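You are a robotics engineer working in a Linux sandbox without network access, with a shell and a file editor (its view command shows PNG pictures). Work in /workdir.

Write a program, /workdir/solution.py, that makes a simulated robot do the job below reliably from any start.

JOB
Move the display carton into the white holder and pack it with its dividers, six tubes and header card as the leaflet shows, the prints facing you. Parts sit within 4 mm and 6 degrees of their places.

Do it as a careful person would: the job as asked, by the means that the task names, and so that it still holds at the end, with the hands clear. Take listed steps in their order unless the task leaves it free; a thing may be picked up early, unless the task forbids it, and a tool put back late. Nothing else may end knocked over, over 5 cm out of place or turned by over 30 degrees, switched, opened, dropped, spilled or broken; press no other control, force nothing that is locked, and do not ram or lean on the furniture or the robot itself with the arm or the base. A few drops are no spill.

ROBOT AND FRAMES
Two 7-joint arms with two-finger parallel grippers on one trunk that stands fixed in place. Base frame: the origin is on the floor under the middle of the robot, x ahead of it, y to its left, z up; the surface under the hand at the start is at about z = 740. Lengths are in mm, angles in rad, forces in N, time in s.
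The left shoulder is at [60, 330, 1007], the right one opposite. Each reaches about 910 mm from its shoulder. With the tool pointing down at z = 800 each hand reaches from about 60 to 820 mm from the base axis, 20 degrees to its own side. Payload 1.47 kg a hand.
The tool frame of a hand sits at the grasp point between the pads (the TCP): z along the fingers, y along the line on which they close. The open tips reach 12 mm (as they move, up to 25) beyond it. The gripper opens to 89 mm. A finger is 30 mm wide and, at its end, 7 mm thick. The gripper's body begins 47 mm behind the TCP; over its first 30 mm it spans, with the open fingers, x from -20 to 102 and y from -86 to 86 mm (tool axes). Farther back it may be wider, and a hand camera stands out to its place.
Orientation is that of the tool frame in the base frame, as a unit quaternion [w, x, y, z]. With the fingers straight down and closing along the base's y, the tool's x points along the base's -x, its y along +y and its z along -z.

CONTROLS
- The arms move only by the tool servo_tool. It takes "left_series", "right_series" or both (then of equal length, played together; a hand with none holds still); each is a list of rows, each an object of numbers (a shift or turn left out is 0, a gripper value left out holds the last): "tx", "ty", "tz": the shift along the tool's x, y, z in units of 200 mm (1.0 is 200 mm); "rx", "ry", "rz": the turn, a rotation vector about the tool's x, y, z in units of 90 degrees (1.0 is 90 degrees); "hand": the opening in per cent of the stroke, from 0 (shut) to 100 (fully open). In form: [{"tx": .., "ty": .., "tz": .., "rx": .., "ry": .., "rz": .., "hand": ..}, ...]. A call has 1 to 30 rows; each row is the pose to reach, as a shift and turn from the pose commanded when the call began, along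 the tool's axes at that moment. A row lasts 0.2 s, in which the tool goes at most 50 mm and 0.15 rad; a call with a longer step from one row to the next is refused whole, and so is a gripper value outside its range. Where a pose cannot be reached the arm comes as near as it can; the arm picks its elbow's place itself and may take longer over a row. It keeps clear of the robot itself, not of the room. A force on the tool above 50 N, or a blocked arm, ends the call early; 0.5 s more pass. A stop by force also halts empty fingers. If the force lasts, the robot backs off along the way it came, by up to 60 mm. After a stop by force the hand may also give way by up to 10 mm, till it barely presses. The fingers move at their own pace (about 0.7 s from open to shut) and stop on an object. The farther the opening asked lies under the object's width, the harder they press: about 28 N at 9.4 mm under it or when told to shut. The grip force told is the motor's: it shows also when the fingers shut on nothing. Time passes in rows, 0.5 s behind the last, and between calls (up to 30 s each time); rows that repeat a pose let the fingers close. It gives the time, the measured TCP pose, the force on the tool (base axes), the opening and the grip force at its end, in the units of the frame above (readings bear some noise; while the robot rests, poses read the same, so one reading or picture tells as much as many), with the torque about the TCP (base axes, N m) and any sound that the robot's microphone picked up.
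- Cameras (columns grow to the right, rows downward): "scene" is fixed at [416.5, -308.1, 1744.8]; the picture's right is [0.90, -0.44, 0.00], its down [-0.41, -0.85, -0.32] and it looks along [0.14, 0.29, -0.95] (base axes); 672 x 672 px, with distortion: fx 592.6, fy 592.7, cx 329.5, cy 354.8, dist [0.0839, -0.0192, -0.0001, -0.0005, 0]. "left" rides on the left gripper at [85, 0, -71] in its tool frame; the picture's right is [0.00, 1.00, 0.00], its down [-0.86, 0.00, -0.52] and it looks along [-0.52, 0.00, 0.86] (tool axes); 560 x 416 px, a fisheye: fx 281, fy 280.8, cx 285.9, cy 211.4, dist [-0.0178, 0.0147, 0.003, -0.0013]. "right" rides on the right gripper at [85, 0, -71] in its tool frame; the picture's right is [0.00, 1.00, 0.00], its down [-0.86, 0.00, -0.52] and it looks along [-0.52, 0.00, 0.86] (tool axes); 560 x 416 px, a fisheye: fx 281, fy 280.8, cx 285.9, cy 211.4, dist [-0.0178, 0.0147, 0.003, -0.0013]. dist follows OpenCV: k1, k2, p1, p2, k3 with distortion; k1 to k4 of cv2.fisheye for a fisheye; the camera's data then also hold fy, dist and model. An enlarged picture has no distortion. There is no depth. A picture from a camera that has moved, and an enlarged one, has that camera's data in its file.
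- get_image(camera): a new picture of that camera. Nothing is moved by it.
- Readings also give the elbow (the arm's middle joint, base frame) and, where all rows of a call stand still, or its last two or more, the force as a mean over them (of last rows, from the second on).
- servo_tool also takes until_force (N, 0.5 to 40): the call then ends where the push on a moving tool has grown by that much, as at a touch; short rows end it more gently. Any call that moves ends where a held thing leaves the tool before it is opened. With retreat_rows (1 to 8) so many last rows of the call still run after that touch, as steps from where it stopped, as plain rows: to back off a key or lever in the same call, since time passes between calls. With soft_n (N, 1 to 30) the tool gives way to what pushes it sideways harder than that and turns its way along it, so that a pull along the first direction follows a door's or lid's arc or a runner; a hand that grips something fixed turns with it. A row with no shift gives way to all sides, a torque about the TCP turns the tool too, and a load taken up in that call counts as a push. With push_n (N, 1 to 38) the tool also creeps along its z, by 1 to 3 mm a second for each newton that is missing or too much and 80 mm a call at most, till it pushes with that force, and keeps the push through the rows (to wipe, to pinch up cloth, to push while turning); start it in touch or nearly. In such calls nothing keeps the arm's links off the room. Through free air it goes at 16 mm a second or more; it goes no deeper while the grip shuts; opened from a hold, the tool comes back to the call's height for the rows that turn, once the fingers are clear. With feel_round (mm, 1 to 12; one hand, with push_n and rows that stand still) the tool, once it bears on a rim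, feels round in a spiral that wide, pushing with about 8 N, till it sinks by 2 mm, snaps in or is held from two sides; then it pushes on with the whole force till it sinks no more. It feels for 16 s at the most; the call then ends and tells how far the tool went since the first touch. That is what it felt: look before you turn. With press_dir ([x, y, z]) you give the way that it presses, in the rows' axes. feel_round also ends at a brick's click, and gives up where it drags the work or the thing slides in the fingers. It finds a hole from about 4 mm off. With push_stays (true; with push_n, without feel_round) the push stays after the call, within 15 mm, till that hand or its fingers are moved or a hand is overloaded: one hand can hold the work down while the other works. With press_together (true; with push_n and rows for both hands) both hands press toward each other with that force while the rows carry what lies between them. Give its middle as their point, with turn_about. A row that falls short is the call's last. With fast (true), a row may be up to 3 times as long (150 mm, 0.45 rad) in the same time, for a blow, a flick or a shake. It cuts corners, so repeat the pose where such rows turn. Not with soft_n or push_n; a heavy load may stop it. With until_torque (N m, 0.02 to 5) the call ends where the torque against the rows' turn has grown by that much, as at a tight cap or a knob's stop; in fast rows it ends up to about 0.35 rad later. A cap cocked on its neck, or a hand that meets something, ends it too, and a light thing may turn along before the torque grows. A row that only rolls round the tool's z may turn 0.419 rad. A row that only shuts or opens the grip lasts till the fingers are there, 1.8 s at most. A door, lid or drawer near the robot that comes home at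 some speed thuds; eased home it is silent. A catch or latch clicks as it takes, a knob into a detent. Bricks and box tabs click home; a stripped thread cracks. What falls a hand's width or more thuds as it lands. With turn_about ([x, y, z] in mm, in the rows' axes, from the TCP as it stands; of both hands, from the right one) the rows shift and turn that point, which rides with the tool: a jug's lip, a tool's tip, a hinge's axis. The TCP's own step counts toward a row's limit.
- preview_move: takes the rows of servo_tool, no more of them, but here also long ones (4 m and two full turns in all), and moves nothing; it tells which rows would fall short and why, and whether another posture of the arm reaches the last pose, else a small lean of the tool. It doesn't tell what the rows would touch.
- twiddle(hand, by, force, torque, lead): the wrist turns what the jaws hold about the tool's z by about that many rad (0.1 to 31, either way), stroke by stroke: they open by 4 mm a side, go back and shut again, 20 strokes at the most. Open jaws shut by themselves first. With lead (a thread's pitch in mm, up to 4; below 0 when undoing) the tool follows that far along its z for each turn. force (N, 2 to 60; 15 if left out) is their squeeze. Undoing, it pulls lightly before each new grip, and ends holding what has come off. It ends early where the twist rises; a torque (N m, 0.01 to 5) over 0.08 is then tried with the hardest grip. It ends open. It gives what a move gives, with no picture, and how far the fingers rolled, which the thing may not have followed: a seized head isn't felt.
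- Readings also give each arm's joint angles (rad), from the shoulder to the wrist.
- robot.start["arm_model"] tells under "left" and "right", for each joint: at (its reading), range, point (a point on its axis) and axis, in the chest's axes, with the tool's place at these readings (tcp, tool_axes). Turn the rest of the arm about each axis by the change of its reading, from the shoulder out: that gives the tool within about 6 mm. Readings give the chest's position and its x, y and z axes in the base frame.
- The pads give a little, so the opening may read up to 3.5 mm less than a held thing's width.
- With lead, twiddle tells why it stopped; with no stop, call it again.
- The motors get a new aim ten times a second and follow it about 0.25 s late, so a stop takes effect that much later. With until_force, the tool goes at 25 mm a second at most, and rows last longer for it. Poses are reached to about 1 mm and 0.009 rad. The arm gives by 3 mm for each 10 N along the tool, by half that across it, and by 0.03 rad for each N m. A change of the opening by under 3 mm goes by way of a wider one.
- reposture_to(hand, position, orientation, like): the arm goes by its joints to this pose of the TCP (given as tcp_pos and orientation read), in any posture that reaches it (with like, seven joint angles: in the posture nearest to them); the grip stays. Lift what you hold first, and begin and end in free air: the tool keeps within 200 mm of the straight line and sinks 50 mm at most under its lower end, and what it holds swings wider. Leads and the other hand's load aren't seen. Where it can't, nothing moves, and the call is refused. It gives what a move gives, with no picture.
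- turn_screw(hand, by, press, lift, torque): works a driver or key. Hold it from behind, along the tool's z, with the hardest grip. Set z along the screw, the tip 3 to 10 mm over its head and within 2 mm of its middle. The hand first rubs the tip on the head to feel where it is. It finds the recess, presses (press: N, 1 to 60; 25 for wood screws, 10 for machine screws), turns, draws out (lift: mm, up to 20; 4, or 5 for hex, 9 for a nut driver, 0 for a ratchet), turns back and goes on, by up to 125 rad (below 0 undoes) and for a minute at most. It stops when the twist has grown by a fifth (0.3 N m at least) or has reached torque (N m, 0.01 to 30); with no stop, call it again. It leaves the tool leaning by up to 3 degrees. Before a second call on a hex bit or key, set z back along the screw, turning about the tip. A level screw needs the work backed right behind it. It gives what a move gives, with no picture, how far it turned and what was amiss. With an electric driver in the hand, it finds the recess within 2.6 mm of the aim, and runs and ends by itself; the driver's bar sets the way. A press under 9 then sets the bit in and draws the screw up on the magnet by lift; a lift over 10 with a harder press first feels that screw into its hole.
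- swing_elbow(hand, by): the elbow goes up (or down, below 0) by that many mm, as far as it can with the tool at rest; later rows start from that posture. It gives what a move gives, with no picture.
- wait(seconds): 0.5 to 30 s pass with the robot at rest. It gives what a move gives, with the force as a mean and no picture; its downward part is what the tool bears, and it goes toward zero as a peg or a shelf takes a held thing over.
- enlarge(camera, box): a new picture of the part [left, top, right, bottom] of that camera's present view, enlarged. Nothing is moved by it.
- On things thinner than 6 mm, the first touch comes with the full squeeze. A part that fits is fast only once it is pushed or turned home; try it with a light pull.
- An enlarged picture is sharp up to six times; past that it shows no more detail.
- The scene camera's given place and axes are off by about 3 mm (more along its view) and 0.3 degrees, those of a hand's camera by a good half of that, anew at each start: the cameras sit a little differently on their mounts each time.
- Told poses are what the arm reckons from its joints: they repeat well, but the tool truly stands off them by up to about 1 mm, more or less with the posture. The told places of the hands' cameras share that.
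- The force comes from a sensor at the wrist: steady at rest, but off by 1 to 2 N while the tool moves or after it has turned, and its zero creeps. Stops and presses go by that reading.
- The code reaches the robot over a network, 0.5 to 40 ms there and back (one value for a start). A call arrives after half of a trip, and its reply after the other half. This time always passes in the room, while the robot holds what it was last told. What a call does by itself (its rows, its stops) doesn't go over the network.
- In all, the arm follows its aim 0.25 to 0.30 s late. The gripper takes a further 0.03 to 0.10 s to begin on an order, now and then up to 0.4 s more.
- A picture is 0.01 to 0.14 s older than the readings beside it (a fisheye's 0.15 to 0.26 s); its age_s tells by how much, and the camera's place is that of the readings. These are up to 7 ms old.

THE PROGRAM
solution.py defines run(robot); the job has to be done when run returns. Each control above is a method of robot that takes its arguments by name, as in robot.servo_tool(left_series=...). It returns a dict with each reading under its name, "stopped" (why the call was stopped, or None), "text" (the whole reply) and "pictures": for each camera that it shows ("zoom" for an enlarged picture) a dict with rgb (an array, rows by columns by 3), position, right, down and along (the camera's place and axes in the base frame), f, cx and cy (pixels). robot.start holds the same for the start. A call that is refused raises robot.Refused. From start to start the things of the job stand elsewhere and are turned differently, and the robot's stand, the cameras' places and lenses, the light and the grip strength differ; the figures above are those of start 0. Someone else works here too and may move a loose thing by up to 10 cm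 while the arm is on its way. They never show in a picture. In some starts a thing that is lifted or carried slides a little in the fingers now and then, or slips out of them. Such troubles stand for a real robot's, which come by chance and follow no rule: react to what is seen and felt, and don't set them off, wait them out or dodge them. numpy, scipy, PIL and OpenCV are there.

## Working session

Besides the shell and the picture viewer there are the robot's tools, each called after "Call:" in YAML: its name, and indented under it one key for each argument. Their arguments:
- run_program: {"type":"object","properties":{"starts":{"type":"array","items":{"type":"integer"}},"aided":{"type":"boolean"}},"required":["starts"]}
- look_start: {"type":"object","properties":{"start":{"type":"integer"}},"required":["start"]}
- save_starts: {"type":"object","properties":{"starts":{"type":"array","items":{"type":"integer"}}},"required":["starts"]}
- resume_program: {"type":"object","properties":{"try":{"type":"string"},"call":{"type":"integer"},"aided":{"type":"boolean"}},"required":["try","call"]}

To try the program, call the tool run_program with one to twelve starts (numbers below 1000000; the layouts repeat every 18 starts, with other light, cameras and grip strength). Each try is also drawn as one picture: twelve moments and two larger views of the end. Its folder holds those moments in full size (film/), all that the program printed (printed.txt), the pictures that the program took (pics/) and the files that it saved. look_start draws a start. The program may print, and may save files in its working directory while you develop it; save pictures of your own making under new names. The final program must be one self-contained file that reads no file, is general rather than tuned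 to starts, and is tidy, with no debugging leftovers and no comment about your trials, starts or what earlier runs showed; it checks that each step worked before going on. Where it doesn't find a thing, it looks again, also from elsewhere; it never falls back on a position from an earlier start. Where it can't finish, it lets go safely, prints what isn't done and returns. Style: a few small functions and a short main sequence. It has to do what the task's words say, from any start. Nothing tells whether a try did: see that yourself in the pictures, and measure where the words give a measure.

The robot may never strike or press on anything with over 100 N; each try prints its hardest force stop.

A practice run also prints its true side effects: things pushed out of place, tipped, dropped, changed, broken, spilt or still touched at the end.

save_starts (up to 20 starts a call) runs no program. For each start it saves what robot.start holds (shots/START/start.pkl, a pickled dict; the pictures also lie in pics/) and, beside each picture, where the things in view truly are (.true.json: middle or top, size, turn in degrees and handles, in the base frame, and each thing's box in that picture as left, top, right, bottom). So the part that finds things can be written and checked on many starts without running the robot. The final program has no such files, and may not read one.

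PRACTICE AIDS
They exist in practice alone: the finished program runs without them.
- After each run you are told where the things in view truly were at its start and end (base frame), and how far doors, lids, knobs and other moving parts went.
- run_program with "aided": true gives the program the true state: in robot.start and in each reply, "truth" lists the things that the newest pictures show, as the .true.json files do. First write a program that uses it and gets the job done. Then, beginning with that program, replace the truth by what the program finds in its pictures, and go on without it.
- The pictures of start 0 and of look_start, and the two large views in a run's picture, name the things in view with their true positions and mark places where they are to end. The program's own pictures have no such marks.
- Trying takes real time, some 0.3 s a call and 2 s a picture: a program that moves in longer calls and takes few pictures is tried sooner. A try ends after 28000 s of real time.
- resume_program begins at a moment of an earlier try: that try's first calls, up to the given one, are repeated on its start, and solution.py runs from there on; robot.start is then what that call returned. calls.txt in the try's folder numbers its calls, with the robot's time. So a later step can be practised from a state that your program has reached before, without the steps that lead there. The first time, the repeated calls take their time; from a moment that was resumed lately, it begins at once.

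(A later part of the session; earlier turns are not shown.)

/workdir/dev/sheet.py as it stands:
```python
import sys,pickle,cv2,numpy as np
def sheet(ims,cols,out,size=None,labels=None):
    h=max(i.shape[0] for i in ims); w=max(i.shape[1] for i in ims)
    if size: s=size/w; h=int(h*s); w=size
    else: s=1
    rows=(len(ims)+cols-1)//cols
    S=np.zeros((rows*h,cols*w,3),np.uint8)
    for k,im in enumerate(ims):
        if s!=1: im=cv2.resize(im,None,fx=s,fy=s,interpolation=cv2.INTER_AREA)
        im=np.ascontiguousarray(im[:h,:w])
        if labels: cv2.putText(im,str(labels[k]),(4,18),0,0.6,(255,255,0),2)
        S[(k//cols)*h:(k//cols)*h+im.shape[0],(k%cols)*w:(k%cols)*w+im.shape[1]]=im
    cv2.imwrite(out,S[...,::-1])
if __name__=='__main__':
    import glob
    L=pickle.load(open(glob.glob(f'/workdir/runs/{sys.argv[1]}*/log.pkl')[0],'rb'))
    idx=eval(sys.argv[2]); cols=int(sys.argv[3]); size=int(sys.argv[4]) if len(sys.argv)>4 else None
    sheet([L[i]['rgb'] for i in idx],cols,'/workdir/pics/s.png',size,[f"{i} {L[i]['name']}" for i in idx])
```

```bash
cd /workdir; cat src/p5*
```

```text
# ---------------------------------------------------------------- the job

Seat = namedtuple("Seat", "name pose")
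TUBES = ("cream tube", "green tube", "pink tube")
SEATS = [Seat("carton", pose((0, 0, 6))), Seat("long divider", pose((-2, 0, 3))),
         *[Seat("short divider", pose((-2, y, 3), rz=90)) for y in (24.5, -24.5)],
         *[Seat(name, pose((x, y, 3))) for x in (18.5, -22.5) for name, y in zip(TUBES, (49, 0, -49))],
         Seat("header card", pose((42.2, 0, 3)))]
FIXTURES = ("parcel", "parcel", "leaflet", "tray", "holder", "rack")
SUPPORTS = ("holder", "tray", "carton")
INVENTORY = (*FIXTURES, "carton", "header card", "long divider", "short divider", "short divider",
             *TUBES[::-1] * 2)
RACK_SLOTS = {"header card": [pose((52, 0, 6), ry=1)], "long divider": [pose((0, 0, 6))],
              "short divider": [pose((-52, y, 6)) for y in (46, -46)]}
UPRIGHT = [pose()]
LYING = [pose((0, 0, 16), ry=97.5) @ pose(rz=side) for side in (0, 180)]
FLAT = [pose((0, 0, 1.5), ry=side) for side in (90, -90)]

# Camera stations: eye, focus, and whether the camera is behind the hand.
OVERHEAD = (530, 250, 1280), (560, 250, 740), False
PERCH = (320, 400, 1150), (560, 130, 740), True
ELSEWHERE = [((620, 480, 1120), (600, 200, 740), True), ((700, 170, 1130), (600, 110, 740), True)]

# A guess: starting poses, the ways in which they may be off, and how widely to search round them.
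Guess = namedtuple("Guess", "starts play spread")
FREE, LEVEL = np.ones(6), np.array([1, 1, 0.01, 0.01, 0.01, 0.6])
RESTING = np.array([1, 1, 0.5, 0.5, 0.5, 1.2])
VIEW_PLAY = np.array([1.2, 1.2, 1.2, 0.15, 0.15, 0.15])


def upright(thing):
    return thing.pose[2, 2] > 0.96


def strewn(rests, xs, ys, turn, count):
    steps = RANDOM.uniform([xs[0], ys[0], BENCH_TOP, 0, 0, -turn],
                           [xs[1], ys[1], BENCH_TOP, 0, 0, turn], (count, 6))
    return nudged(np.array(rests)[np.arange(count) % len(rests)], steps, np.zeros(3))


def tumbled(thing, count):
    """Poses of any turn near a thing's present one."""
    steps = np.c_[RANDOM.normal(size=(count, 3)) * 30 + (0, 0, 20),
                  np.degrees(Rotation.from_quat(RANDOM.normal(size=(count, 4))).as_rotvec())]
    return nudged(thing.pose, steps, thing.pivot)


def twins(thing):
    """The poses in which a thing looks much as it does in its present one."""
    turns = {"carton": [(0, 0, 180)], "header": [(0, 0, 180), (0, 180, 0), (180, 0, 0)]}
    if thing.name in FIXTURES + TUBES or (upright(thing) and thing.name != "carton"):
        return []
    return [thing.pose @ nudged(np.eye(4), np.r_[0, 0, 0, turn], thing.pivot)
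            for turn in turns.get(kind(thing), [(0, 180, 0)])]


class Job:
    """What is known of the things on the bench, and the steps that move them."""

    def __init__(self, robot):
        readings = dict(robot.start)
        self.arms = [Arm(robot, side, readings) for side in ("left", "right")]
        self.things, self.packed, self.tried, self.in_hand = [], {}, Counter(), None
        self.perched = {arm: arm.bodies(arm.solve(arm.station(*PERCH)), 88) for arm in self.arms}

    @property
    def holder(self):
        return self.named("holder")[0]

    def named(self, name):
        return [thing for thing in self.things if thing.name == name]

    def others(self, *these):
        return [thing for thing in self.things if thing not in these]

    def loose(self, *names):
        return [thing for thing in self.things if thing.name in names
                and thing not in self.packed.values()]

    def at_holder(self, part):
        return norm((part.middle - self.holder.middle)[:2]) < 120

    def free_slots(self, card):
        slots = [self.named("rack")[0].pose @ slot for slot in RACK_SLOTS[card.name]]
        return [slot for slot in slots if all(distance(slot, other.pose)[0] > 40
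                                              for other in self.named(card.name) if other is not card)]

    def partner(self, arm):
        return self.arms[arm is self.arms[0]]

    def travel(self, arm, target, load=None):
        arm.travel(target, [BENCH] + self.others(load) + self.partner(arm).bodies(), load)

    # ------------------------------------------------------------ looking

    def look(self, focus=None, radius=0):
        self.arms[0].call("wait", seconds=0.5)
        robot_bodies = [body for arm in self.arms for body in arm.bodies()]
        return [view for arm in self.arms if (view := arm.look(robot_bodies, focus, radius))]

    def look_from(self, station):
        for arm in sorted(self.arms, key=lambda arm: arm.tool[2, 3]):
            self.travel(arm, arm.station(*station))
        return self.look()

    def calibrate_on_fingers(self, arm):
        arm.open_to(53)
        arm.call("wait", seconds=0.5)
        gripper = Body(gripper_shape(arm.gap), arm.tool)
        view = arm.look([gripper], carried(arm.tool, np.array([0, 0, 5]))[0], 55)
        fit_edges([gripper], [view], [], {arm.mount: np.array([2, 2, 2, 0.01, 0.01, 0.01])}, 4)

    def calibrate_on_fixtures(self, views):
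        fixtures = self.named("holder") + self.named("rack")
        views = views + self.look(fixtures[0].middle, 200)
        free = {fixture: 3 * LEVEL for fixture in fixtures}
        free.update({arm.mount: np.repeat([0.05, 0.2], 3) for arm in self.arms})
        fit_edges(fixtures, views, self.others(*fixtures), free, 5)

    def quality(self, thing, views, play):
        """Fits a thing by its edges; tells how well its edges and colours then suit the views."""
        reach = 16 if thing.name == "leaflet" else 4
        share = fit_edges([thing], views, self.others(thing), {thing: 0.75 * reach * play}, reach)
        return share + agreement([thing] + self.others(thing), views)[thing][0]

    def stood_up(self, thing):
        """The nearest pose in which a thing stands squarely on what is under it."""
        supports = [BENCH] + [body for body in self.others(thing) if body.name in SUPPORTS]
        depth = Solids(supports).cast(thing.middle, np.array([[0, 0, -1.0]]))[0][0]
        heading = np.degrees(np.arctan2(thing.pose[1, 0], thing.pose[0, 0]))
        return pose(thing.middle - (0, 0, min(depth, 100)), rz=heading)

    def locate(self, thing, views, guesses, decoys=(), least=1.0):
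        """Tries guesses till one suits the views well, and keeps the best. Tells whether it will do."""
        trials = []
        for rank, (starts, play, spread) in enumerate(guesses):
            if spread:
                search(thing, starts, spread * play, views, [*self.others(thing), *decoys])
                starts = [thing.pose]
            if play is RESTING:
                starts, play = ([self.stood_up(thing)], LEVEL) if upright(thing) else (starts, FREE)
            for thing.pose in starts:
                trials.append((self.quality(thing, views, play) - 0.1 * rank, thing.pose))
                for thing.pose in twins(thing):
                    trials.append((self.quality(thing, views, play) - 0.1 * rank, thing.pose))
            quality, thing.pose = max(trials, key=by_cost)
            if quality > 1.25:
                break
        return quality > (0.6 if thing.name in FIXTURES else least)

    def confirm(self, thing, views, play=FREE):
        """Measures a thing that should be near its known pose."""
        return self.locate(thing, views, [Guess([thing.pose], play, 0), Guess([thing.pose], play, 10),
                                          Guess([thing.pose], FREE, 10)])

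    def guesses(self, thing):
        """Where and how a thing may stand or lie, the likeliest first."""
        if thing.name in FIXTURES:
            xs = (820, 1050) if thing.name in ("leaflet", "parcel") else (400, 850)
            yield Guess(strewn(UPRIGHT, xs, (-750, 650), 20, 8000), LEVEL, 25)
            return
        x, y = self.holder.pose[:2, 3]
        bench = (x - 380, x + 260), (y - 620, y + 620), 180, 20000
        if thing.name in RACK_SLOTS:
            yield Guess(self.free_slots(thing), LEVEL, 0)
            yield Guess(strewn(FLAT, *bench), RESTING, 18)
        elif thing.name == "carton":
            yield Guess(strewn(UPRIGHT, *bench), LEVEL, 30)
        else:
            yield Guess(strewn(UPRIGHT * 2 + LYING, *bench), RESTING, 18)
        yield Guess([thing.pose, *tumbled(thing, 20000)], FREE, 18)

    def take_stock(self, views, names=INVENTORY):
        """Looks in the views for all that is not known. Tells whether nothing is missing now."""
        for number, name in enumerate(names):
            decoys = []
            while len(self.named(name)) <= names[:number].count(name) and len(decoys) < 3:
                thing = Body(SHAPES[name], np.eye(4), name)
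                found = self.locate(thing, views, self.guesses(thing), decoys)
                (self.things if found else decoys).append(thing)
        return all(len(self.named(name)) == names.count(name) for name in names)

    def forget_moved(self, views):
        """Forgets the loose things that the views do not show where they were."""
        seen = agreement(self.things, views)
        gone = [thing for thing in self.loose(*(seat.name for seat in SEATS))
                if seen[thing][1] > 1000 and seen[thing][0] < 0.3]
        self.things = self.others(*gone)
        return gone

    def find_all(self, views, names=INVENTORY):
        """Takes stock, with more views from elsewhere as long as something is missing."""
        for station in ELSEWHERE:
            if self.take_stock(views, names):
                return True
            views += self.look_from(station)
        return self.take_stock(views, names)

    def first_survey(self):
        views = self.look_from(OVERHEAD)
        for arm in self.arms:
            self.calibrate_on_fingers(arm)
            arm.open_to(88)
        views += self.look_from(PERCH)
        self.find_all(views, FIXTURES)
        if not (self.named("holder") and self.named("rack")):
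            raise Mishap("the holder or the rack is not to be seen")
        self.find_all(views)
        self.calibrate_on_fixtures(views)
        for thing in self.others(*self.named("holder"), *self.named("rack")):
            play = RESTING if thing.name in TUBES else LEVEL
            self.locate(thing, views, [Guess([thing.pose], play, 20 * (thing.name in FIXTURES))])

    def survey(self, doubted=None):
        """Finds all anew that has moved, and the loose things of the doubted name."""
        for arm in sorted(self.arms, key=lambda arm: arm.tool[2, 3]):
            self.travel(arm, arm.station(*OVERHEAD))
            arm.open_to(88)
        views = self.look() + self.look_from(PERCH)
        self.forget_moved(views)
        for thing in self.loose(doubted):
            if not self.locate(thing, views, [Guess([thing.pose], FREE, 0)], least=1.25):
                self.things.remove(thing)
        self.find_all(views)

    def views_at_holder(self, focus):
        """Enlarged views, each set right by the holder and the carton in it."""
        holder, carton = self.holder, self.packed.get(0)
        views = self.look(focus, 140)
        for view in views:
            fit_edges([holder], [view], self.others(holder), {view: VIEW_PLAY}, 6)
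        if carton:
            before = carton.pose
            fit_edges([carton, holder], views, self.others(carton, holder),
                      {carton: LEVEL, **{view: VIEW_PLAY / 2 for view in views}})
            for inside in set(self.packed.values()) - {carton}:
                inside.pose = carton.pose @ inv(before) @ inside.pose
        return views

    def measure(self, part, play):
        """Measures a part in new, enlarged views. Tells whether it is seen."""
        if self.at_holder(part):
            views = self.views_at_holder((part.middle + self.holder.middle) / 2)
        else:
            views = self.look(part.middle, part.shape.radius + 30)
        return self.confirm(part, views, play)

    # ------------------------------------------------------------ planning

    def seat_poses(self, number):
        """The poses in which a part sits right in that seat."""
        seat, anchor = SEATS[number], self.packed[0] if number else self.holder
        turns = (0,) if seat.name in ("carton", "header card") else (0, 180)
        return [anchor.pose @ seat.pose @ pose(rz=turn) for turn in turns]

    def misfit(self, part, number):
        """How far a part is off that seat, as a share of the 4 mm and 6 degrees allowed."""
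        return min(max(np.divide(distance(part.pose, place, part.pivot), (4, 6)))
                   for place in self.seat_poses(number))

    def free_spots(self, part):
        """(cost, pose) for a part that is to wait: in the rack, or on the bench before the holder."""
        if part.name in RACK_SLOTS:
            return [(0, slot @ pose(rz=turn)) for slot in self.free_slots(part) for turn in (0, 180)]
        solids, spots = Solids(self.others(part)), []
        for x, y in product(range(-280, -130, 35), range(-400, 401, 40)):
            place = pose(carried(self.holder.pose, np.array([x, y, 0]))[0])
            room = solids.gaps(Solids([Body(part.shape, place)])).min()
            away = distance(place, self.holder.pose)[0]
            if room > 50:
                spots.append((0.01 * max(0, 130 - room) ** 2 + 0.05 * away, place))
        return [(cost, place @ pose(rz=turn)) for cost, place in sorted(spots, key=by_cost)[:3]
                for turn in range(0, 180, 45)]

    def steps(self, arm, part, grips, places=None, keep=()):
        """The ways, cheapest first, for an arm to take a part, or to leave it at one of (cost, pose)."""
        solids, steps = Solids([BENCH] + self.others(part) + self.perched[self.partner(arm)]), []
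        movable = [tube for tube in self.loose(*TUBES) if tube not in keep]
        for (extra, place), grip in product([(0, part.pose)] if places is None else places, grips):
            placed = Body(part.shape, place)
            rise = HOVER if self.at_holder(placed) else grip.rise
            tool = place @ (grip.taken if places is None else grip.held)
            ends = [backed(tool, rise)] * (places is None) + [lifted(tool, rise)]
            cost, blockers = rate(arm, grip, placed, tool, ends, solids, movable)
            if cost < np.inf:
                cost += extra + grip.cost / 2 + 12 * self.tried[arm, id(grip)]
                steps.append(Step(cost, arm, grip, place, rise, blockers))
        return sorted(steps, key=by_cost)

    def plans_by_one_hand(self, arm, part, places, keep):
        return [Plan(take.cost + leave.cost, part, take, leave)
                for take in self.steps(arm, part, SEATING[kind(part)], None, keep)
                for leave in self.steps(arm, part, [take.grip], places, keep)]

    def plans_by_two_hands(self, arm, part, places, keep):
        takes = self.steps(arm, part, LIFTING[kind(part)] + SEATING[kind(part)], None, keep)
        leaves = takes and self.steps(self.partner(arm), part, SEATING[kind(part)], places, keep)
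        return [Plan(take.cost + leave.cost + PASSING_COST, part, take, leave)
                for take, leave in product(takes[:16], leaves[:16])]

    def plan(self, parts, places, keep=()):
        """The cheapest way to bring one of the parts to one of (cost, pose)."""
        plans = []
        for source in (self.plans_by_one_hand, self.plans_by_two_hands):
            if all(plan.cost > PASSING_COST for plan in plans):
                plans += [plan for part, arm in product(parts, self.arms)
                          for plan in source(arm, part, places, keep)]
        for plan in sorted(plans, key=by_cost):
            if plan.take.arm is plan.leave.arm or meeting(
                    plan.take, plan.leave, plan.part, [BENCH] + self.others(plan.part)) is not None:
                return plan
        return None

    def plan_aside(self, tube, keep=()):
        """A plan that stands a tube on a free spot, or else the tube that is in the way of that."""
        plan = self.plan([tube], self.free_spots(tube), keep)
        if plan and plan.blockers:
            return self.plan_aside(plan.blockers[0], (*keep, tube))
        return plan

    def next_move(self, number):
        """The plan that fills a seat, with the seat's number; or else one that makes way for it."""
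        name, places = SEATS[number].name, self.seat_poses(number)
        room = Solids([Body(SHAPES[name], places[0])])
        near = [thing for thing in self.loose(name, *TUBES) if room.gaps(Solids([thing]))[0] < 20]
        parts = [thing for thing in near if thing.name == name][:1] or self.loose(name)
        plan = self.plan(parts, [(0, place) for place in places])
        in_way = [thing for thing in near if thing not in parts] + (plan.blockers if plan else [])
        if plan and not in_way:
            return plan, number
        for tube in in_way:
            if aside := self.plan_aside(tube):
                return aside, None
        raise Mishap(f"no way to get at the {name}")

    # ------------------------------------------------------------ handling

    def perch(self, arm):
        self.travel(arm, arm.station(*PERCH))
        arm.open_to(88)

    def reach_for(self, step, part):
        """Brings the open hand before the part and measures it from there. Tells whether it is seen."""
        step.arm.open_to(step.grip.opening)
        self.travel(step.arm, backed(part.pose @ step.grip.taken, step.rise))
        return self.measure(part, LEVEL if upright(part) and self.in_hand is None else FREE)

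    def approach(self, step, part):
        """Gets ready to take a part. Tells whether all still stands as it was planned for."""
        self.perch(self.partner(step.arm))
        if not self.reach_for(step, part):
            self.things.remove(part)
        views = self.look()
        if self.forget_moved(views) or part not in self.things:
            if not self.take_stock(views):
                self.survey()
            return False
        return max(distance(step.place, part.pose, part.pivot)) < 7

    def grasp(self, step, part):
        arm, grip, tool = step.arm, step.grip, part.pose @ step.grip.taken
        arm.slide(backed(tool, step.rise - 10))
        arm.slide(backed(tool, -grip.extra), step=4, touch=5)
        short = -(inv(tool) @ arm.tool)[2, 3]
        if short < 4:
            arm.open_to(0)
        if not arm.holds or abs(arm.gap - grip.width) > 7:
            arm.open_to(grip.opening)
            arm.slide(backed(tool, step.rise))
            raise Mishap(f"the fingers missed the {part.name}")
        self.in_hand = inv(backed(grip.held, short))

    def carry(self, arm, part, place):
        self.travel(arm, place @ inv(self.in_hand), part)
        part.pose = arm.tool @ self.in_hand

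    def meet(self, take, leave, part, places):
        """Holds the part out to the other hand. Gives the step by which that is to leave it."""
        giving = take._replace(grip=take.grip._replace(held=inv(self.in_hand)))
        for leave in [leave] + self.steps(leave.arm, part, SEATING[kind(part)], places)[:20]:
            place = meeting(giving, leave, part, [BENCH] + self.others(part))
            if place is not None and not leave.blockers:
                self.carry(take.arm, part, place)
                return leave
        raise Mishap(f"no way to pass the {part.name} on")

    def hand_over(self, plan, places):
        """Passes the held part to the other hand. Gives the step by which that is to leave it."""
        giver, part = plan.take.arm, plan.part
        for _ in range(3):
            leave = self.meet(plan.take, plan.leave, part, places)
            planned, seen = part.pose, self.reach_for(leave, part)
            if not giver.holds:
                raise Mishap(f"the {part.name} slipped out")
            self.in_hand = inv(giver.tool) @ part.pose
            if seen and max(distance(planned, part.pose, part.pivot)) < 12:
                self.grasp(leave, part)
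                giver.open_to(plan.take.grip.opening)
                giver.slide(backed(giver.commanded, HOVER))
                part.pose = leave.arm.tool @ self.in_hand
                self.perch(giver)
                return leave
            self.perch(leave.arm)
        raise Mishap(f"the {part.name} is not steady in the hand")

    def line_up(self, arm, part, aim):
        """Moves the held part to its aim in the air, measuring how it really lies in the hand."""
        for _ in range(4):
            part.pose = arm.tool @ self.in_hand
            seen = self.measure(part, FREE)
            if not arm.holds:
                raise Mishap(f"the {part.name} slipped out")
            if seen:
                self.in_hand, off = inv(arm.tool) @ part.pose, max(distance(part.pose, aim()))
                if off > 12:
                    self.carry(arm, part, aim())
                    continue
                arm.slide(aim() @ inv(self.in_hand), step=8)
                if off < 5:
                    return
        raise Mishap(f"the {part.name} is not steady in the hand")

    def set_in(self, step, part, aim):
        """Carries the held part to its aim, and lets go of it once it is down."""
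        arm, hover = step.arm, step.rise
        self.carry(arm, part, lifted(aim(), hover))
        for aside in (0, 1.5, -1.5, 3, -3):
            self.line_up(arm, part, lambda: lifted(aim() @ pose((0, aside, 0)), hover))
            above = arm.commanded
            arm.slide(lifted(above, -hover - 1), step=2.5, touch=5 if part.name in TUBES else 8)
            down = arm.holds and (arm.tool @ self.in_hand - aim())[2, 3] < 5
            if down:
                arm.open_to(step.grip.opening)
            arm.slide(above, step=8)
            part.pose = aim() if down else arm.tool @ self.in_hand
            if down:
                self.in_hand = None
                return
        raise Mishap(f"the {part.name} does not go in")

    def put_away(self, step, part, origin):
        """Leaves a part that is still held on a free spot, or else where it was."""
        part.pose = step.arm.tool @ self.in_hand
        grip = step.grip._replace(held=inv(self.in_hand))
        self.perch(self.partner(step.arm))
        for leave in self.steps(step.arm, part, [grip], self.free_spots(part) + [(100, origin)])[:1]:
            self.set_in(leave, part, lambda: leave.place)

    def transfer(self, plan, number):
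        """Takes a part and leaves it as planned, in the seat of that number if there is one."""
        step, part, origin = plan.take, plan.part, plan.part.pose

        def places():
            return [(0, place) for place in ([plan.leave.place] if number is None
                                             else self.seat_poses(number))]

        def aim():
            return min((place for _, place in places()), key=lambda place: norm(place - step.place))

        self.grasp(step, part)
        try:
            step.arm.slide(lifted(step.arm.commanded, step.rise), step=8)
            part.pose = step.arm.tool @ self.in_hand
            step = plan.leave if plan.leave.arm is step.arm else self.hand_over(plan, places())
            self.set_in(step, part, aim)
        except Mishap:
            if step.arm.holds:
                self.put_away(step, part, origin)
            raise

    def accept(self, part, number):
        """Counts a measured part as packed if it sits well in the seat of that number."""
        if number is not None and part in self.things and self.misfit(part, number) < 0.8:
            self.packed[number] = part
        return number in self.packed

    def move(self, plan, number):
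        part = plan.part
        ready = self.approach(plan.take, part)
        if ready and not self.accept(part, number):
            self.tried.update((step.arm, id(step.grip)) for step in (plan.take, plan.leave))
            self.transfer(plan, number)
            if not self.measure(part, LEVEL if upright(part) else FREE):
                raise Mishap(f"the {part.name} is not where it was put")
            self.accept(part, number)

    def let_go(self):
        """Sets down whatever is held and lifts the hands off the work."""
        self.in_hand = None
        for arm in self.arms:
            with suppress(Mishap):
                if arm.holds:
                    if not self.partner(arm).holds:
                        arm.slide(lifted(arm.tool, BENCH_TOP - arm.tool[2, 3]), step=5, touch=4)
                    arm.open_to(arm.gap + 16)
                if arm.tool[2, 3] < 950:
                    arm.slide(backed(arm.tool, HOVER), step=8)

    def fill(self, number):
        """Fills one seat, starting afresh after each mishap. Tells whether it is filled."""
        self.tried.clear()
        shaken = False
        for _ in range(14):
            if number in self.packed:
                break
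            try:
                if shaken or not self.loose(SEATS[number].name):
                    self.survey(SEATS[number].name)
                self.move(*self.next_move(number))
                shaken = False
            except Mishap as mishap:
                print(f"{SEATS[number].name}: {mishap}")
                self.let_go()
                shaken = True
        return number in self.packed

    def inspect(self):
        """Looks the display over; what is off its seat counts as loose again. Tells whether all sits."""
        self.look_from(PERCH)
        views = self.views_at_holder(self.packed[0].middle + (0, 0, 30))
        for number, part in list(self.packed.items()):
            if kind(part) in ("tube", "header") and not (
                    self.confirm(part, views, LEVEL) and self.misfit(part, number) < 1):
                del self.packed[number]
        return len(self.packed) == len(SEATS)

    def withdraw(self):
        self.let_go()
        with suppress(Mishap):
            for arm in sorted(self.arms, key=lambda arm: arm.tool[2, 3]):
                self.perch(arm)


def run(robot):
    job = Job(robot)
    try:
        job.first_survey()
        for _ in range(3):
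            if not all(job.fill(number) for number in range(len(SEATS))) or job.inspect():
                break
    except Mishap as mishap:
        print(mishap)
    job.withdraw()
    undone = [seat.name for number, seat in enumerate(SEATS) if number not in job.packed]
    print("Not done: " + ", ".join(undone) if undone else "The display is packed.")
```

```bash
cd /workdir; cat dev/hook.py; cat dev/lib.py; cat dev/sum.sh; cat dev/ov.py; cat dev/t28.py; ls runs | tail -20; ls runs/012_start61
```

```text
# ======================= development harness
import pickle as _pk, time as _tm, traceback as _tb
_run = run
def run(robot):
    np.set_printoptions(precision=1, suppress=True, linewidth=200)
    out = open("dbg.txt", "w"); S = dict(n=0, truth={}, t=0.0); snaps = []; calls = []
    def say(*a): print(f"[{S['n']} {S['t']:.0f}s]", *a, file=out, flush=True)
    class Proxy:
        start, Refused = robot.start, robot.Refused
        def __getattr__(self, name):
            def f(**kw):
                S["n"] += 1
                try: r = getattr(robot, name)(**kw)
                except robot.Refused as e:
                    say("REFUSED", name, e); raise
                S["t"] = r.get("time_s", S["t"])
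                if r.get("truth") is not None and r.get("pictures"):
                    if S.get("tn", -9) < S["n"] - 1: S["truth"] = {}
                    S["tn"] = S["n"]
                    for t in r["truth"]: S["truth"][t["name"], tuple(t["centre"])] = t
                for p in (r.get("pictures") or {}).values(): p["n"] = S["n"]
                calls.append((name, kw, {k: v for k, v in r.items() if k != "pictures"}))
                if r["stopped"] and "as much as was asked" not in r["stopped"]: say("   stopped:", str(r["stopped"])[:150])
                for w in ("thud", "click", "crack"):
                    if w in r["text"]: say("   sound:", w)
                return r
            return f
    def yaw(T): return np.degrees(np.arctan2(-T[0, 1], T[1, 1]))
    def tilt(T): return np.degrees(np.arccos(T[2, 2].clip(-1, 1)))
    def show(T): return f"{T[:3,3]} y{yaw(T):.1f} t{tilt(T):.1f}"
    def err(b):
        c = [t for t in S["truth"].values() if b.name.split()[-1] in t["name"].split() and (b.name.split()[0] in t["name"] or "tube" in b.name)]
        if not c: return ""
        t = min(c, key=lambda t: norm(t["centre"] - b.middle)); m = 360 if b.name == "carton" else 180
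        return f"ERR{b.middle - t['centre']} y{(yaw(b.pose)-90-t['yaw']+m/2)%m-m/2:.1f} t{tilt(b.pose)-t['tilt']:.1f}"
    vi = View.__init__
    def vinit(self, picture, *a):
        vi(self, picture, *a); self.meta = {k: v for k, v in picture.items() if k != "rgb"}; self.tool0 = self.pose
    View.__init__ = vinit
    def vsnap(v): return dict(meta=v.meta, tool0=v.tool0, pose=v.pose, mount=v.mount.pose, grey=v.grey, rb=[(b.shape.colours, b.shape.corners, b.pose) for b in v.robot_bodies])
    def wrap(cls, name):
        old = getattr(cls, name)
        def deco(new): setattr(cls, name, lambda self, *a, **k: new(old, self, *a, **k))
        return deco
    Q = []
    @wrap(Job, "quality")
    def _(old, self, *a):
        q = old(self, *a); Q.append(round(float(q), 2)); return q
    @wrap(Job, "locate")
    def _(old, self, thing, views, *a, **k):
        Q.clear(); before = thing.pose; r = old(self, thing, views, *a, **k)
        snaps.append(dict(n=S["n"], name=thing.name, before=before, after=thing.pose, others=[(b.name, b.pose) for b in self.others(thing)], views=[vsnap(v) for v in views], truth=list(S["truth"].values())))
        d = distance(before, thing.pose, thing.pivot)
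        say(f"   see#{len(snaps)-1}", thing.name, "ok" if r else "FAIL", Q, show(thing.pose), f"moved {d[0]:.1f}/{d[1]:.1f}", err(thing)); return r
    @wrap(Job, "forget_moved")
    def _(old, self, views):
        seen = agreement(self.things, views); r = old(self, views)
        low = [(b.name, round(float(v[0]), 2), int(v[1])) for b, v in seen.items() if v[0] < 0.45 and v[1] > 300 and b.name not in FIXTURES]
        if low or r: say("   low", low, "GONE" if r else "", [b.name for b in r])
        return r
    @wrap(Job, "next_move")
    def _(old, self, number):
        t0 = _tm.process_time(); plan, k = r = old(self, number); t, l = plan.take, plan.leave; A = t.place @ t.grip.taken; B = l.place @ l.grip.held
        say(f"PLAN {number}->{k}", t.arm.side[0].upper() + ("" if t.arm is l.arm else "+"), plan.part.name, f"c{plan.cost:.0f} w{t.grip.width}", show(t.place), "" if k is not None else "-> " + show(l.place), f"lean {tilt(-A):.0f}/{tilt(-B):.0f}", f"cpu {_tm.process_time()-t0:.0f}"); return r
    @wrap(Job, "grasp")
    def _(old, self, step, part):
        old(self, step, part); say("   grasp", step.arm.side, "gap", step.arm.gap, "extra", round((inv(step.grip.held) @ inv(self.in_hand))[2, 3], 1), "F", step.arm.readings[step.arm.side + "_wrist_force"])
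    import json as _js, os as _os, random as _rd
    cfg = _js.load(open("/workdir/dev/cfg.json")); dropped = Counter(); say("cwd", _os.getcwd(), cfg)
    @wrap(Job, "carry")
    def _(old, self, arm, part, place):
        if _rd.random() < cfg.get("drop", {}).get(kind(part), 0) and not dropped[part.name]:
            dropped[part.name] += 1; a, b = arm.tool, place @ inv(self.in_hand); f = _rd.uniform(*cfg.get("where", [0, 1]))
            mid = nudged(a, np.r_[f * (b - a)[:3, 3], f * np.degrees(turn_between(a, b))], np.zeros(3))
            low = min(c[:, 2].min() for c in Solids([Body(part.shape, mid @ self.in_hand)]).corners)
            try: self.travel(arm, lifted(mid, BENCH_TOP + 140 - low), part)
            except Mishap: return old(self, arm, part, place)
            say("FORCED DROP", part.name, round(f, 2)); arm.open_to(arm.gap + 6); arm.open_to(0); raise Mishap("practice drop")
        return old(self, arm, part, place)
    @wrap(Arm, "route")
    def _(old, self, *a):
        r = old(self, *a); say("   route", self.side, [int(self.tool_at(q)[2, 3]) for q in r]); return r
    @wrap(Arm, "slide")
    def _(old, self, target, *a, **k):
        r = old(self, target, *a, **k); d = distance(self.tool, target); F = np.array(self.readings[self.side + "_wrist_force"])
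        if d[0] > 3.5 or norm(F) > 6: say("   slide", k, "off", (self.tool - target)[:3, 3], f"{d[1]:.1f}", "F", F, "gap", self.gap)
        return r
    @wrap(Job, "misfit")
    def _(old, self, part, number):
        r = old(self, part, number); say(f"   misfit {number} {r:.2f}"); return r
    @wrap(Job, "survey")
    def _(old, self, *a): say("SURVEY"); return old(self, *a)
    @wrap(Job, "let_go")
    def _(old, self, *a): say("LET GO"); return old(self, *a)
    @wrap(Job, "put_away")
    def _(old, self, *a): say("PUT AWAY"); return old(self, *a)
    mi = Mishap.__init__
    def minit(self, *a): say("MISHAP", *a); mi(self, *a)
    Mishap.__init__ = minit
    t0 = _tm.time()
    try: _run(Proxy())
    except Exception: say(_tb.format_exc()); raise
    finally:
        say("END wall", round(_tm.time() - t0), "cpu", round(_tm.process_time()))
        _pk.dump(snaps, open("snaps.pkl", "wb")); _pk.dump(calls, open("calls.pkl", "wb"))
import glob,json,pickle,time,sys
for f in sorted(glob.glob('/workdir/src/p*.py')): exec(compile(open(f).read(),f,'exec'))
from sheet import sheet
np.set_printoptions(precision=2,suppress=True,linewidth=170)
def L_(s): return pickle.load(open(sorted(glob.glob(f'/workdir/runs/00[789]_start{s}/log.pkl'))[-1],'rb'))
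def mkviews(L,mounts=None):
    mounts=mounts or {h:Body(None,np.eye(4)) for h in ('left','right')}
    V=[];grey={}
    for p in L:
        if p['cam']=='scene': continue
        if p.get('model')=='fisheye' and p['cam'] not in grey: grey[p['cam']]=bench_tone(p['rgb'])
        rb=[Body(gripper_shape(round(g)),T) for g,T in zip(p['gap'],(p['TL'],p['TR']))]
        v=View(p,p['TL'] if p['cam']=='left' else p['TR'],mounts[p['cam']],grey[p['cam']],rb); v.tag=p['name']; v.cam=p['cam']; V.append(v)
    return V,mounts
def truths(L):
    out=[]
    for p in L:
        for t in p['truth'] or []:
            if not any(o['name']==t['name'] and norm(np.array(o['centre'])-t['centre'])<10 for o in out): out.append(t)
    return out
def overlay(v,bodies,others=(),scale=1,col=(0,255,0)):
    im=cv2.resize(v.rgb,None,fx=scale,fy=scale,interpolation=cv2.INTER_CUBIC)
    for b in bodies:
        m=v.match_edges(b,[o for o in list(bodies)+list(others) if o is not b],2)
        for u in v.project(carried(b.pose,m.points)): cv2.circle(im,tuple(np.round(((u+.5)*scale-.5)*4).astype(int)),2,col,-1,cv2.LINE_AA,2)
    return im
PAL=np.array([(255,0,255),(128,128,128),(255,255,255),(0,0,0),(160,90,20),(240,220,150),(255,150,170),(200,0,40),(150,240,170),(0,110,40)],float)
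def classim(v):
    m=v.membership[:10].copy(); m[0]=1-m.sum(0); return np.einsum('chw,ck->hwk',m,PAL).clip(0,255).astype(np.uint8)
def yaw_of(T): return np.degrees(np.arctan2(-T[0,1],T[1,1]))
def tilt_of(T): return np.degrees(np.arccos(T[2,2].clip(-1,1)))
def calib(L,V):
    for v,k in ((V[1],0),(V[3],1)):
        g=v.robot_bodies[k]; g.shape=gripper_shape(L[1]['gap'][k])
        fit_edges([g],[v],[],{v.mount:np.array([2,2,2,.01,.01,.01])},4)
def err(b,T):
    c=[t for t in T if b.name.split()[-1] in t['name'].split() and (b.name.split()[0] in t['name'] or 'tube' in b.name)]
    if not c: return f"({b.pose[0,3]:.0f},{b.pose[1,3]:.0f},{yaw_of(b.pose):.0f})"
    t=min(c,key=lambda t:norm(t['centre']-b.middle)); m=360 if b.name=='carton' else 180
    return f"[{norm(t['centre']-b.middle):.0f},{(yaw_of(b.pose)-90-t['yaw']+m/2)%m-m/2:.0f},{tilt_of(b.pose)-t['tilt']:.0f}]"
class Still:
    class Refused(Exception): pass
    def __init__(s,k): s.start=pickle.load(open(f'/workdir/shots/{k%18}/start.pkl','rb'))
def loadW(s): return [Body(SHAPES[n],p,n) for n,p in pickle.load(open(f'/workdir/dev/W{s}.pkl','rb'))]
from PIL import Image
def rundir(r): return sorted(glob.glob(f'/workdir/runs/{r}*'))[-1]
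_S={}
_P={}
def picfile(d,n):
    if d not in _P:
        ns=[int(l.split()[0]) for l in open(d+'/calls.txt') if l.split()[3] in ('get_image','enlarge')]
        fs=sorted(glob.glob(d+'/pics/*.png'),key=lambda f:int(f.split('/')[-1].split('_')[0])); fs=[f for f in fs if '/000_' not in f]
        _P[d]=dict(zip(ns,fs)); _P[d]['ref']=[int(l[1:].split()[0]) for l in open(d+'/dbg.txt') if 'REFUSED' in l]
    return _P[d][n-sum(r<n for r in _P[d]['ref'])]
def snap(r,k):
    d=rundir(r)
    if d not in _S: _S[d]=pickle.load(open(d+'/snaps.pkl','rb'))
    s=_S[d][k]; V=[]
    for v in s['views']:
        f=picfile(d,v['meta']['n'])
        pic=dict(v['meta'],rgb=np.array(Image.open(f).convert('RGB')))
        rb=[Body(Shape(*[(c,[p]) for c,p in zip(cs,ps)]),T) for cs,ps,T in v['rb']]
        w=View(pic,v['tool0'],Body(None,v['mount']),v['grey'],rb); w.pose=v['pose']; w.tool0=v['tool0']; V.append(w)
    job=Job.__new__(Job); job.things=[Body(SHAPES[n],p,n) for n,p in s['others']]; job.packed={}
    b=Body(SHAPES[s['name']],s['before'],s['name']); job.things.append(b)
    return job,b,V,s
def savepics(ims,name='s',cols=4,size=400):
    ims=[cv2.resize(i,(size,int(size*i.shape[0]/i.shape[1])),interpolation=cv2.INTER_AREA) for i in ims]
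    h=max(i.shape[0] for i in ims); rows=(len(ims)+cols-1)//cols; out=np.zeros((rows*h,cols*size,3),np.uint8)
    for k,i in enumerate(ims): out[k//cols*h:k//cols*h+i.shape[0],k%cols*size:(k%cols+1)*size]=i
    Image.fromarray(out).save(f'/workdir/pics/{name}.png')
#!/bin/bash
# summary of runs: sum.sh 012 [pattern]
for d in /workdir/runs/$1*; do echo "== $(basename $d)"; grep -E "${2:-MISHAP|FAIL|FORCED|GONE|END|PUT AWAY|REFUSED|Error|\+ }" $d/dbg.txt | sed 's/the commanded pose is now the measured one//; s/  */ /g' | cut -c1-${W:-150} | head -n ${N:-40}; done
exec(open('/workdir/dev/lib.py').read())
def crop(v,b,others,size=400,pose_=None):
    px=v.project(np.vstack(Solids([b]).corners)); c=(px.min(0)+px.max(0))/2; h=max(np.ptp(px,axis=0).max()*0.75,30); sc=max(1,int(size/(2*h))+1)
    im=overlay(v,[b],others,sc); im=cv2.copyMakeBorder(im,2000,2000,2000,2000,cv2.BORDER_CONSTANT)
    x,y,h=int(c[0]*sc)+2000,int(c[1]*sc)+2000,min(int(h*sc),1900); x,y=np.clip(x,h,im.shape[1]-h),np.clip(y,h,im.shape[0]-h)
    return im[y-h:y+h,x-h:x+h]
if 'ov.py' in sys.argv[0]:
    ims=[]
    for k in eval(sys.argv[2]):
        job,b,V,s=snap(sys.argv[1],k); b.pose=s['after']
        for v in V[:int(sys.argv[5]) if len(sys.argv)>5 else 9]: ims.append(crop(v,b,job.others(b)))
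    savepics(ims,cols=int(sys.argv[3]),size=int(sys.argv[4]))
import re,glob,sys,numpy as np,collections
D=collections.defaultdict(list)
for d in sorted(sum([glob.glob(f'/workdir/runs/{p}*') for p in sys.argv[1:]],[])):
    for l in open(d+'/dbg.txt'):
        m=re.search(r'see#(\d+) (.*?) (ok|FAIL) (\[.*?\]) \[(.*?)\] y.*ERR\[(.*?)\] y(\S+) t(\S+)',l)
        if not m: continue
        q=eval(m[4]); e=np.array(m[6].split(),float); k='tube' if 'tube' in m[2] else m[2].split()[0]
        D[k].append((max(q),q[0],np.linalg.norm(e),abs(float(m[7])),abs(float(m[8])),int(m[1]),d[-11:]))
for k,v in D.items():
    a=np.array([x[:6] for x in v]); good=(a[:,2]<3.5)&(a[:,3]<4)&(a[:,4]<4); wide=a[:,5]<33
    for nm,sel in (('good survey',good&wide),('good near',good&~wide),('bad',~good)):
        if sel.any(): print(k,nm,sel.sum(),np.percentile(a[sel,0],[0,10,50,90,100]).round(2))
    print('   bad:',[(x[6],x[5],x[0],round(x[2]),round(x[3]),round(x[4])) for x,g in zip(v,good) if not g and k!='carton'][:14])
008_start41
008_start42
008_start43
008_start44
008_start45
008_start46
008_start47
009_start48
009_start49
009_start50
009_start51
009_start52
009_start53
010_start57
011_start57
011_start59
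012_start55
012_start61
012_start64
012_start69
calls.pkl
calls.txt
dbg.txt
film
film.png
pics
printed.txt
snaps.pkl
solution.py
```

```bash
cd /workdir; grep -E "carton|SURVEY|MISHAP|LET GO|PUT AWAY|GONE" runs/012_start61/dbg.txt | sed 's/the commanded pose is now the measured one//; s/  */ /g' | cut -c1-190 | head -70
```

```text
[19 25s] see#6 carton ok [1.6, 1.43] [486. 143.4 740.1] y-117.2 t0.4 moved 896.8/117.2 ERR[-0.2 1.2 0.1] y-0.2 t0.4
[22 53s] see#21 carton ok [1.65, 1.48] [486.3 143.3 740.1] y-117.5 t0.4 moved 0.3/0.3 ERR[0.2 1.1 0.1] y-0.5 t0.4
[50 116s] PLAN 0->0 L carton c10 w10 [486.3 143.3 740.1] y-117.5 t0.4 lean 12/12 cpu 1
[59 132s] see#35 carton ok [1.38, 1.2] [485.8 142.9 740.1] y-117.4 t0.4 moved 0.6/0.1 ERR[-0.3 0.8 0.1] y-0.4 t0.4
[75 152s] see#36 carton FAIL [0.58, 0.54, 0.84, 0.81, 0.98, 0.9] [615.6 -39.3 776. ] y-0.3 t34.3 moved 52.4/33.7 ERR[-9.7 7.6 24.3] y0.7 t34.3
[75 152s] MISHAP the carton slipped out
[75 152s] LET GO
[76 156s] MISHAP stopped in row 1 (left hand): the held thing left the tool; 
[76 156s] SURVEY
[89 173s] see#37 carton ok [1.16, 1.27] [615.9 -39.5 767.5] y-179.1 t27.6 moved 7.5/177.9 ERR[-6.1 7.9 17.7] y-178.1 t27.6
[89 173s] PLAN 0->0 R carton c7 w10 [615.9 -39.5 767.5] y-179.1 t27.6 lean 28/12 cpu 1
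[96 183s] see#38 carton ok [1.15, 1.06, 0.99, 0.94, 1.02, 1.02] [619.1 -42.9 765. ] y-179.2 t28.8 moved 4.8/1.5 ERR[-3.6 4.9 14.9] y-178.2 t28.8
[106 198s] MISHAP it found no way there; nothing moved
[106 198s] PUT AWAY
[106 198s] MISHAP no clear way
[106 198s] LET GO
[109 212s] SURVEY
[109 212s] MISHAP no clear way
[109 212s] LET GO
[110 215s] SURVEY
[123 232s] low [('carton', 0.3, 67156)] []
[123 232s] see#39 carton FAIL [0.51, 0.5] [616.2 -44. 950.9] y-179.9 t26.6 moved 1.5/2.1 ERR[ -6.4 5.3 193.4] y-178.9 t16.6
[123 232s] see#40 carton ok [1.36, 1.34] [610.4 -53.2 740.9] y178.4 t0.1 moved 961.5/178.4 ERR[ 2.4 -2.1 -13.1] y179.4 t-9.9
[123 232s] PLAN 0->0 R carton c7 w10 [610.4 -53.2 740.9] y178.4 t0.1 lean 0/1 cpu 2
[130 247s] see#41 carton ok [1.16, 1.15, 0.99, 0.93, 0.99, 0.93] [610.6 -53.3 740.9] y178.1 t0.1 moved 0.3/0.2 ERR[ 2.6 -2.3 -13.1] y179.1 t-9.9
[140 266s] MISHAP stopped (right hand): the held thing left the tool; 
[140 266s] LET GO
[140 266s] SURVEY
[152 283s] see#42 carton FAIL [0.84, 0.81] [608.2 -53.8 819.7] y179.3 t1.2 moved 2.7/1.6 ERR[-5.1 8.4 57.7] y-16.7 t1.2
[152 283s] see#43 carton ok [1.23, 1.14, 1.33, 1.27] [620.2 -52.7 740.7] y-163.9 t0.2 moved 967.5/163.9 ERR[ 6.2 9.2 -21.3] y0.1 t0.2
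[152 283s] PLAN 0->0 R carton c12 w10 [620.2 -52.7 740.7] y-163.9 t0.2 lean 0/1 cpu 1
[159 298s] see#44 carton ok [1.04, 1.03, 0.96, 0.89, 0.99, 0.89] [620.1 -52.8 740.7] y-163.9 t0.2 moved 0.2/0.1 ERR[ 6. 9.1 -21.3] y0.1 t0.2
[172 318s] see#45 carton FAIL [0.93, 0.92, 1.0, 0.75, 0.99, 0.83] [610.5 -46.1 822.5] y-0.1 t3.2 moved 2.5/2.6 ERR[ 1.6 -4. -20.6] y-0.1 t2.2
[175 322s] see#46 carton FAIL [0.94, 0.92, 0.99, 0.77, 0.86, 0.77] [610.7 -46.5 822.3] y-0.1 t3.5 moved 2.5/2.9 ERR[ 1.7 -4.2 -20.7] y-0.1 t2.5
[178 326s] see#47 carton FAIL [0.92, 0.92, 0.96, 0.73, 0.96, 0.8] [610.9 -46.3 820.7] y179.9 t3.3 moved 2.9/179.8 ERR[ 2. -4.5 -22.4] y179.9 t2.3
[181 331s] see#48 carton FAIL [0.93, 0.93, 0.88, 0.67, 0.97, 0.74] [609.2 -46.5 822.1] y-0.4 t2.3 moved 1.7/1.6 ERR[ 0.9 -4.6 -20.9] y-0.4 t1.3
[181 331s] MISHAP the carton is not steady in the hand
[181 331s] PUT AWAY
[187 340s] see#49 carton ok [1.06, 1.03, 0.87, 0.55, 0.98, 0.82] [430.8 272.2 819.1] y0.1 t2.6 moved 3.7/2.4 ERR[ -1.4 -8.1 -17. ] y0.1 t2.6
[191 345s] see#50 carton ok [1.05, 0.99, 1.03, 0.73, 0.96, 0.63] [432.8 271.2 815.4] y0.1 t0.6 moved 0.4/0.6 ERR[ -1.1 -8.5 -15.6] y0.1 t-1.4
[195 359s] LET GO
[196 360s] SURVEY
[209 379s] see#51 carton ok [1.45, 1.32] [436.9 269.9 739.9] y-0.2 t0.4 moved 4.6/0.5 ERR[ 0.6 -7.2 -0.1] y-0.2 t0.4
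[209 379s] PLAN 0->0 L carton c12 w10 [436.9 269.9 739.9] y-0.2 t0.4 lean 12/12 cpu 2
[215 391s] see#52 carton ok [1.36, 1.03] [436.3 269. 739.9] y-0.2 t0.4 moved 1.0/0.0 ERR[ 0.1 -8. -0.1] y-0.2 t0.4
[229 410s] see#53 carton ok [1.2, 0.97, 0.91, 0.78, 0.97, 0.85] [607.3 -48.8 822.7] y-0.1 t1.1 moved 0.8/0.5 ERR[ 0.7 -8.7 -0.3] y-0.1 t0.1
[235 424s] see#54 carton ok [1.17, 0.96, 0.96, 0.78, 1.0, 0.92] [606.9 -46.8 823.8] y-0.2 t0.6 moved 1.6/0.5 ERR[-0.2 -8.1 6.8] y-0.2 t-0.4
[241 437s] see#55 carton ok [1.05, 0.91, 0.99, 0.94, 0.99, 0.85] [604.9 -45.1 820.4] y-0.3 t1.8 moved 1.8/2.3 ERR[-1.2 -8.6 3.4] y-0.3 t-3.2
[245 443s] see#56 carton ok [1.05, 0.89, 0.93, 0.77, 0.91, 0.81] [608. -48.5 821.7] y0.1 t1.7 moved 0.5/0.9 ERR[-0.9 -8.8 3.7] y0.1 t-3.3
[251 458s] see#57 carton ok [1.06, 0.92, 1.02, 0.96, 0.98, 0.9] [607.4 -47.8 822.3] y0.0 t1.5 moved 0.8/1.3 ERR[-0.4 -8. 3.3] y0.0 t-2.5
[257 472s] see#58 carton ok [1.1, 0.91, 0.97, 0.87, 0.99, 0.91] [608.4 -45. 820.8] y-0.6 t1.8 moved 1.5/1.2 ERR[ 0.4 -8.1 1.8] y-0.6 t-3.2
[261 478s] see#59 carton ok [1.08, 0.92, 0.98, 0.84, 0.94, 0.85] [607.2 -51. 821.9] y0.1 t1.0 moved 0.9/0.6 ERR[ 0.7 -8. 1.9] y0.1 t-3.0
[264 491s] MISHAP the carton does not go in
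[264 491s] PUT AWAY
[272 500s] see#60 carton ok [1.16, 0.98, 0.96, 0.84, 0.99, 0.85] [432. 274. 814.5] y44.9 t4.2 moved 0.7/4.1 ERR[ 7.2 -6.1 0.4] y-0.1 t-1.8
[278 515s] see#61 carton ok [1.36, 1.04] [431.5 273.8 814.3] y45.0 t2.4 moved 0.6/1.9 ERR[ 6.5 -5.1 1.3] y0.0 t-0.6
[284 527s] see#62 carton ok [1.35, 1.03] [430.7 273.5 813.7] y44.8 t0.4 moved 0.3/0.2 ERR[ 6.9 -4.6 1.7] y-0.2 t-1.6
[290 538s] see#63 carton ok [1.35, 1.03] [432.7 271.1 813.3] y44.9 t0.3 moved 0.3/0.3 ERR[ 6.8 -5. 2.3] y-0.1 t-1.7
[296 550s] see#64 carton ok [1.38, 1.04] [429.5 274.3 813.3] y44.9 t0.4 moved 0.7/0.6 ERR[ 6.7 -4.6 1.3] y-0.1 t-1.6
[300 553s] see#65 carton ok [1.38, 1.04] [434.7 271. 814.5] y44.9 t0.6 moved 1.0/0.6 ERR[ 6.4 -5.1 2.5] y-0.1 t-0.4
[303 564s] MISHAP the carton does not go in
[303 564s] LET GO
[306 571s] SURVEY
[319 589s] see#66 carton FAIL [0.77, 0.84] [430.2 268.2 810.4] y-133.8 t6.8 moved 4.4/179.1 ERR[ 5.2 -4.3 70.2] y-179.8 t6.8
[319 589s] see#67 carton ok [1.49, 1.61] [429.1 276.7 739.5] y45.6 t0.7 moved 898.8/45.6 ERR[ 1.5 1.6 -0.5] y-0.4 t0.7
[319 589s] PLAN 0->0 L carton c12 w10 [429.1 276.7 739.5] y45.6 t0.7 lean 1/1 cpu 1
[325 602s] see#68 carton ok [1.48, 1.19] [428.1 275.7 739.5] y45.5 t0.7 moved 1.4/0.1 ERR[ 0.5 0.6 -0.5] y-0.5 t0.7
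[340 620s] see#69 carton ok [1.49, 1.16] [607.5 -46.7 822.2] y0.2 t1.3 moved 2.3/0.6 ERR[ 0.8 2.6 -0.8] y0.2 t0.3
[347 633s] see#70 carton ok [1.49, 1.27] [606.3 -49.1 746. ] y-0.1 t0.6 moved 1.1/0.1 ERR[-0.1 0.9 -0. ] y-0.1 t0.6
[569 989s] MISHAP stopped (left hand): the held thing left the tool; 
```

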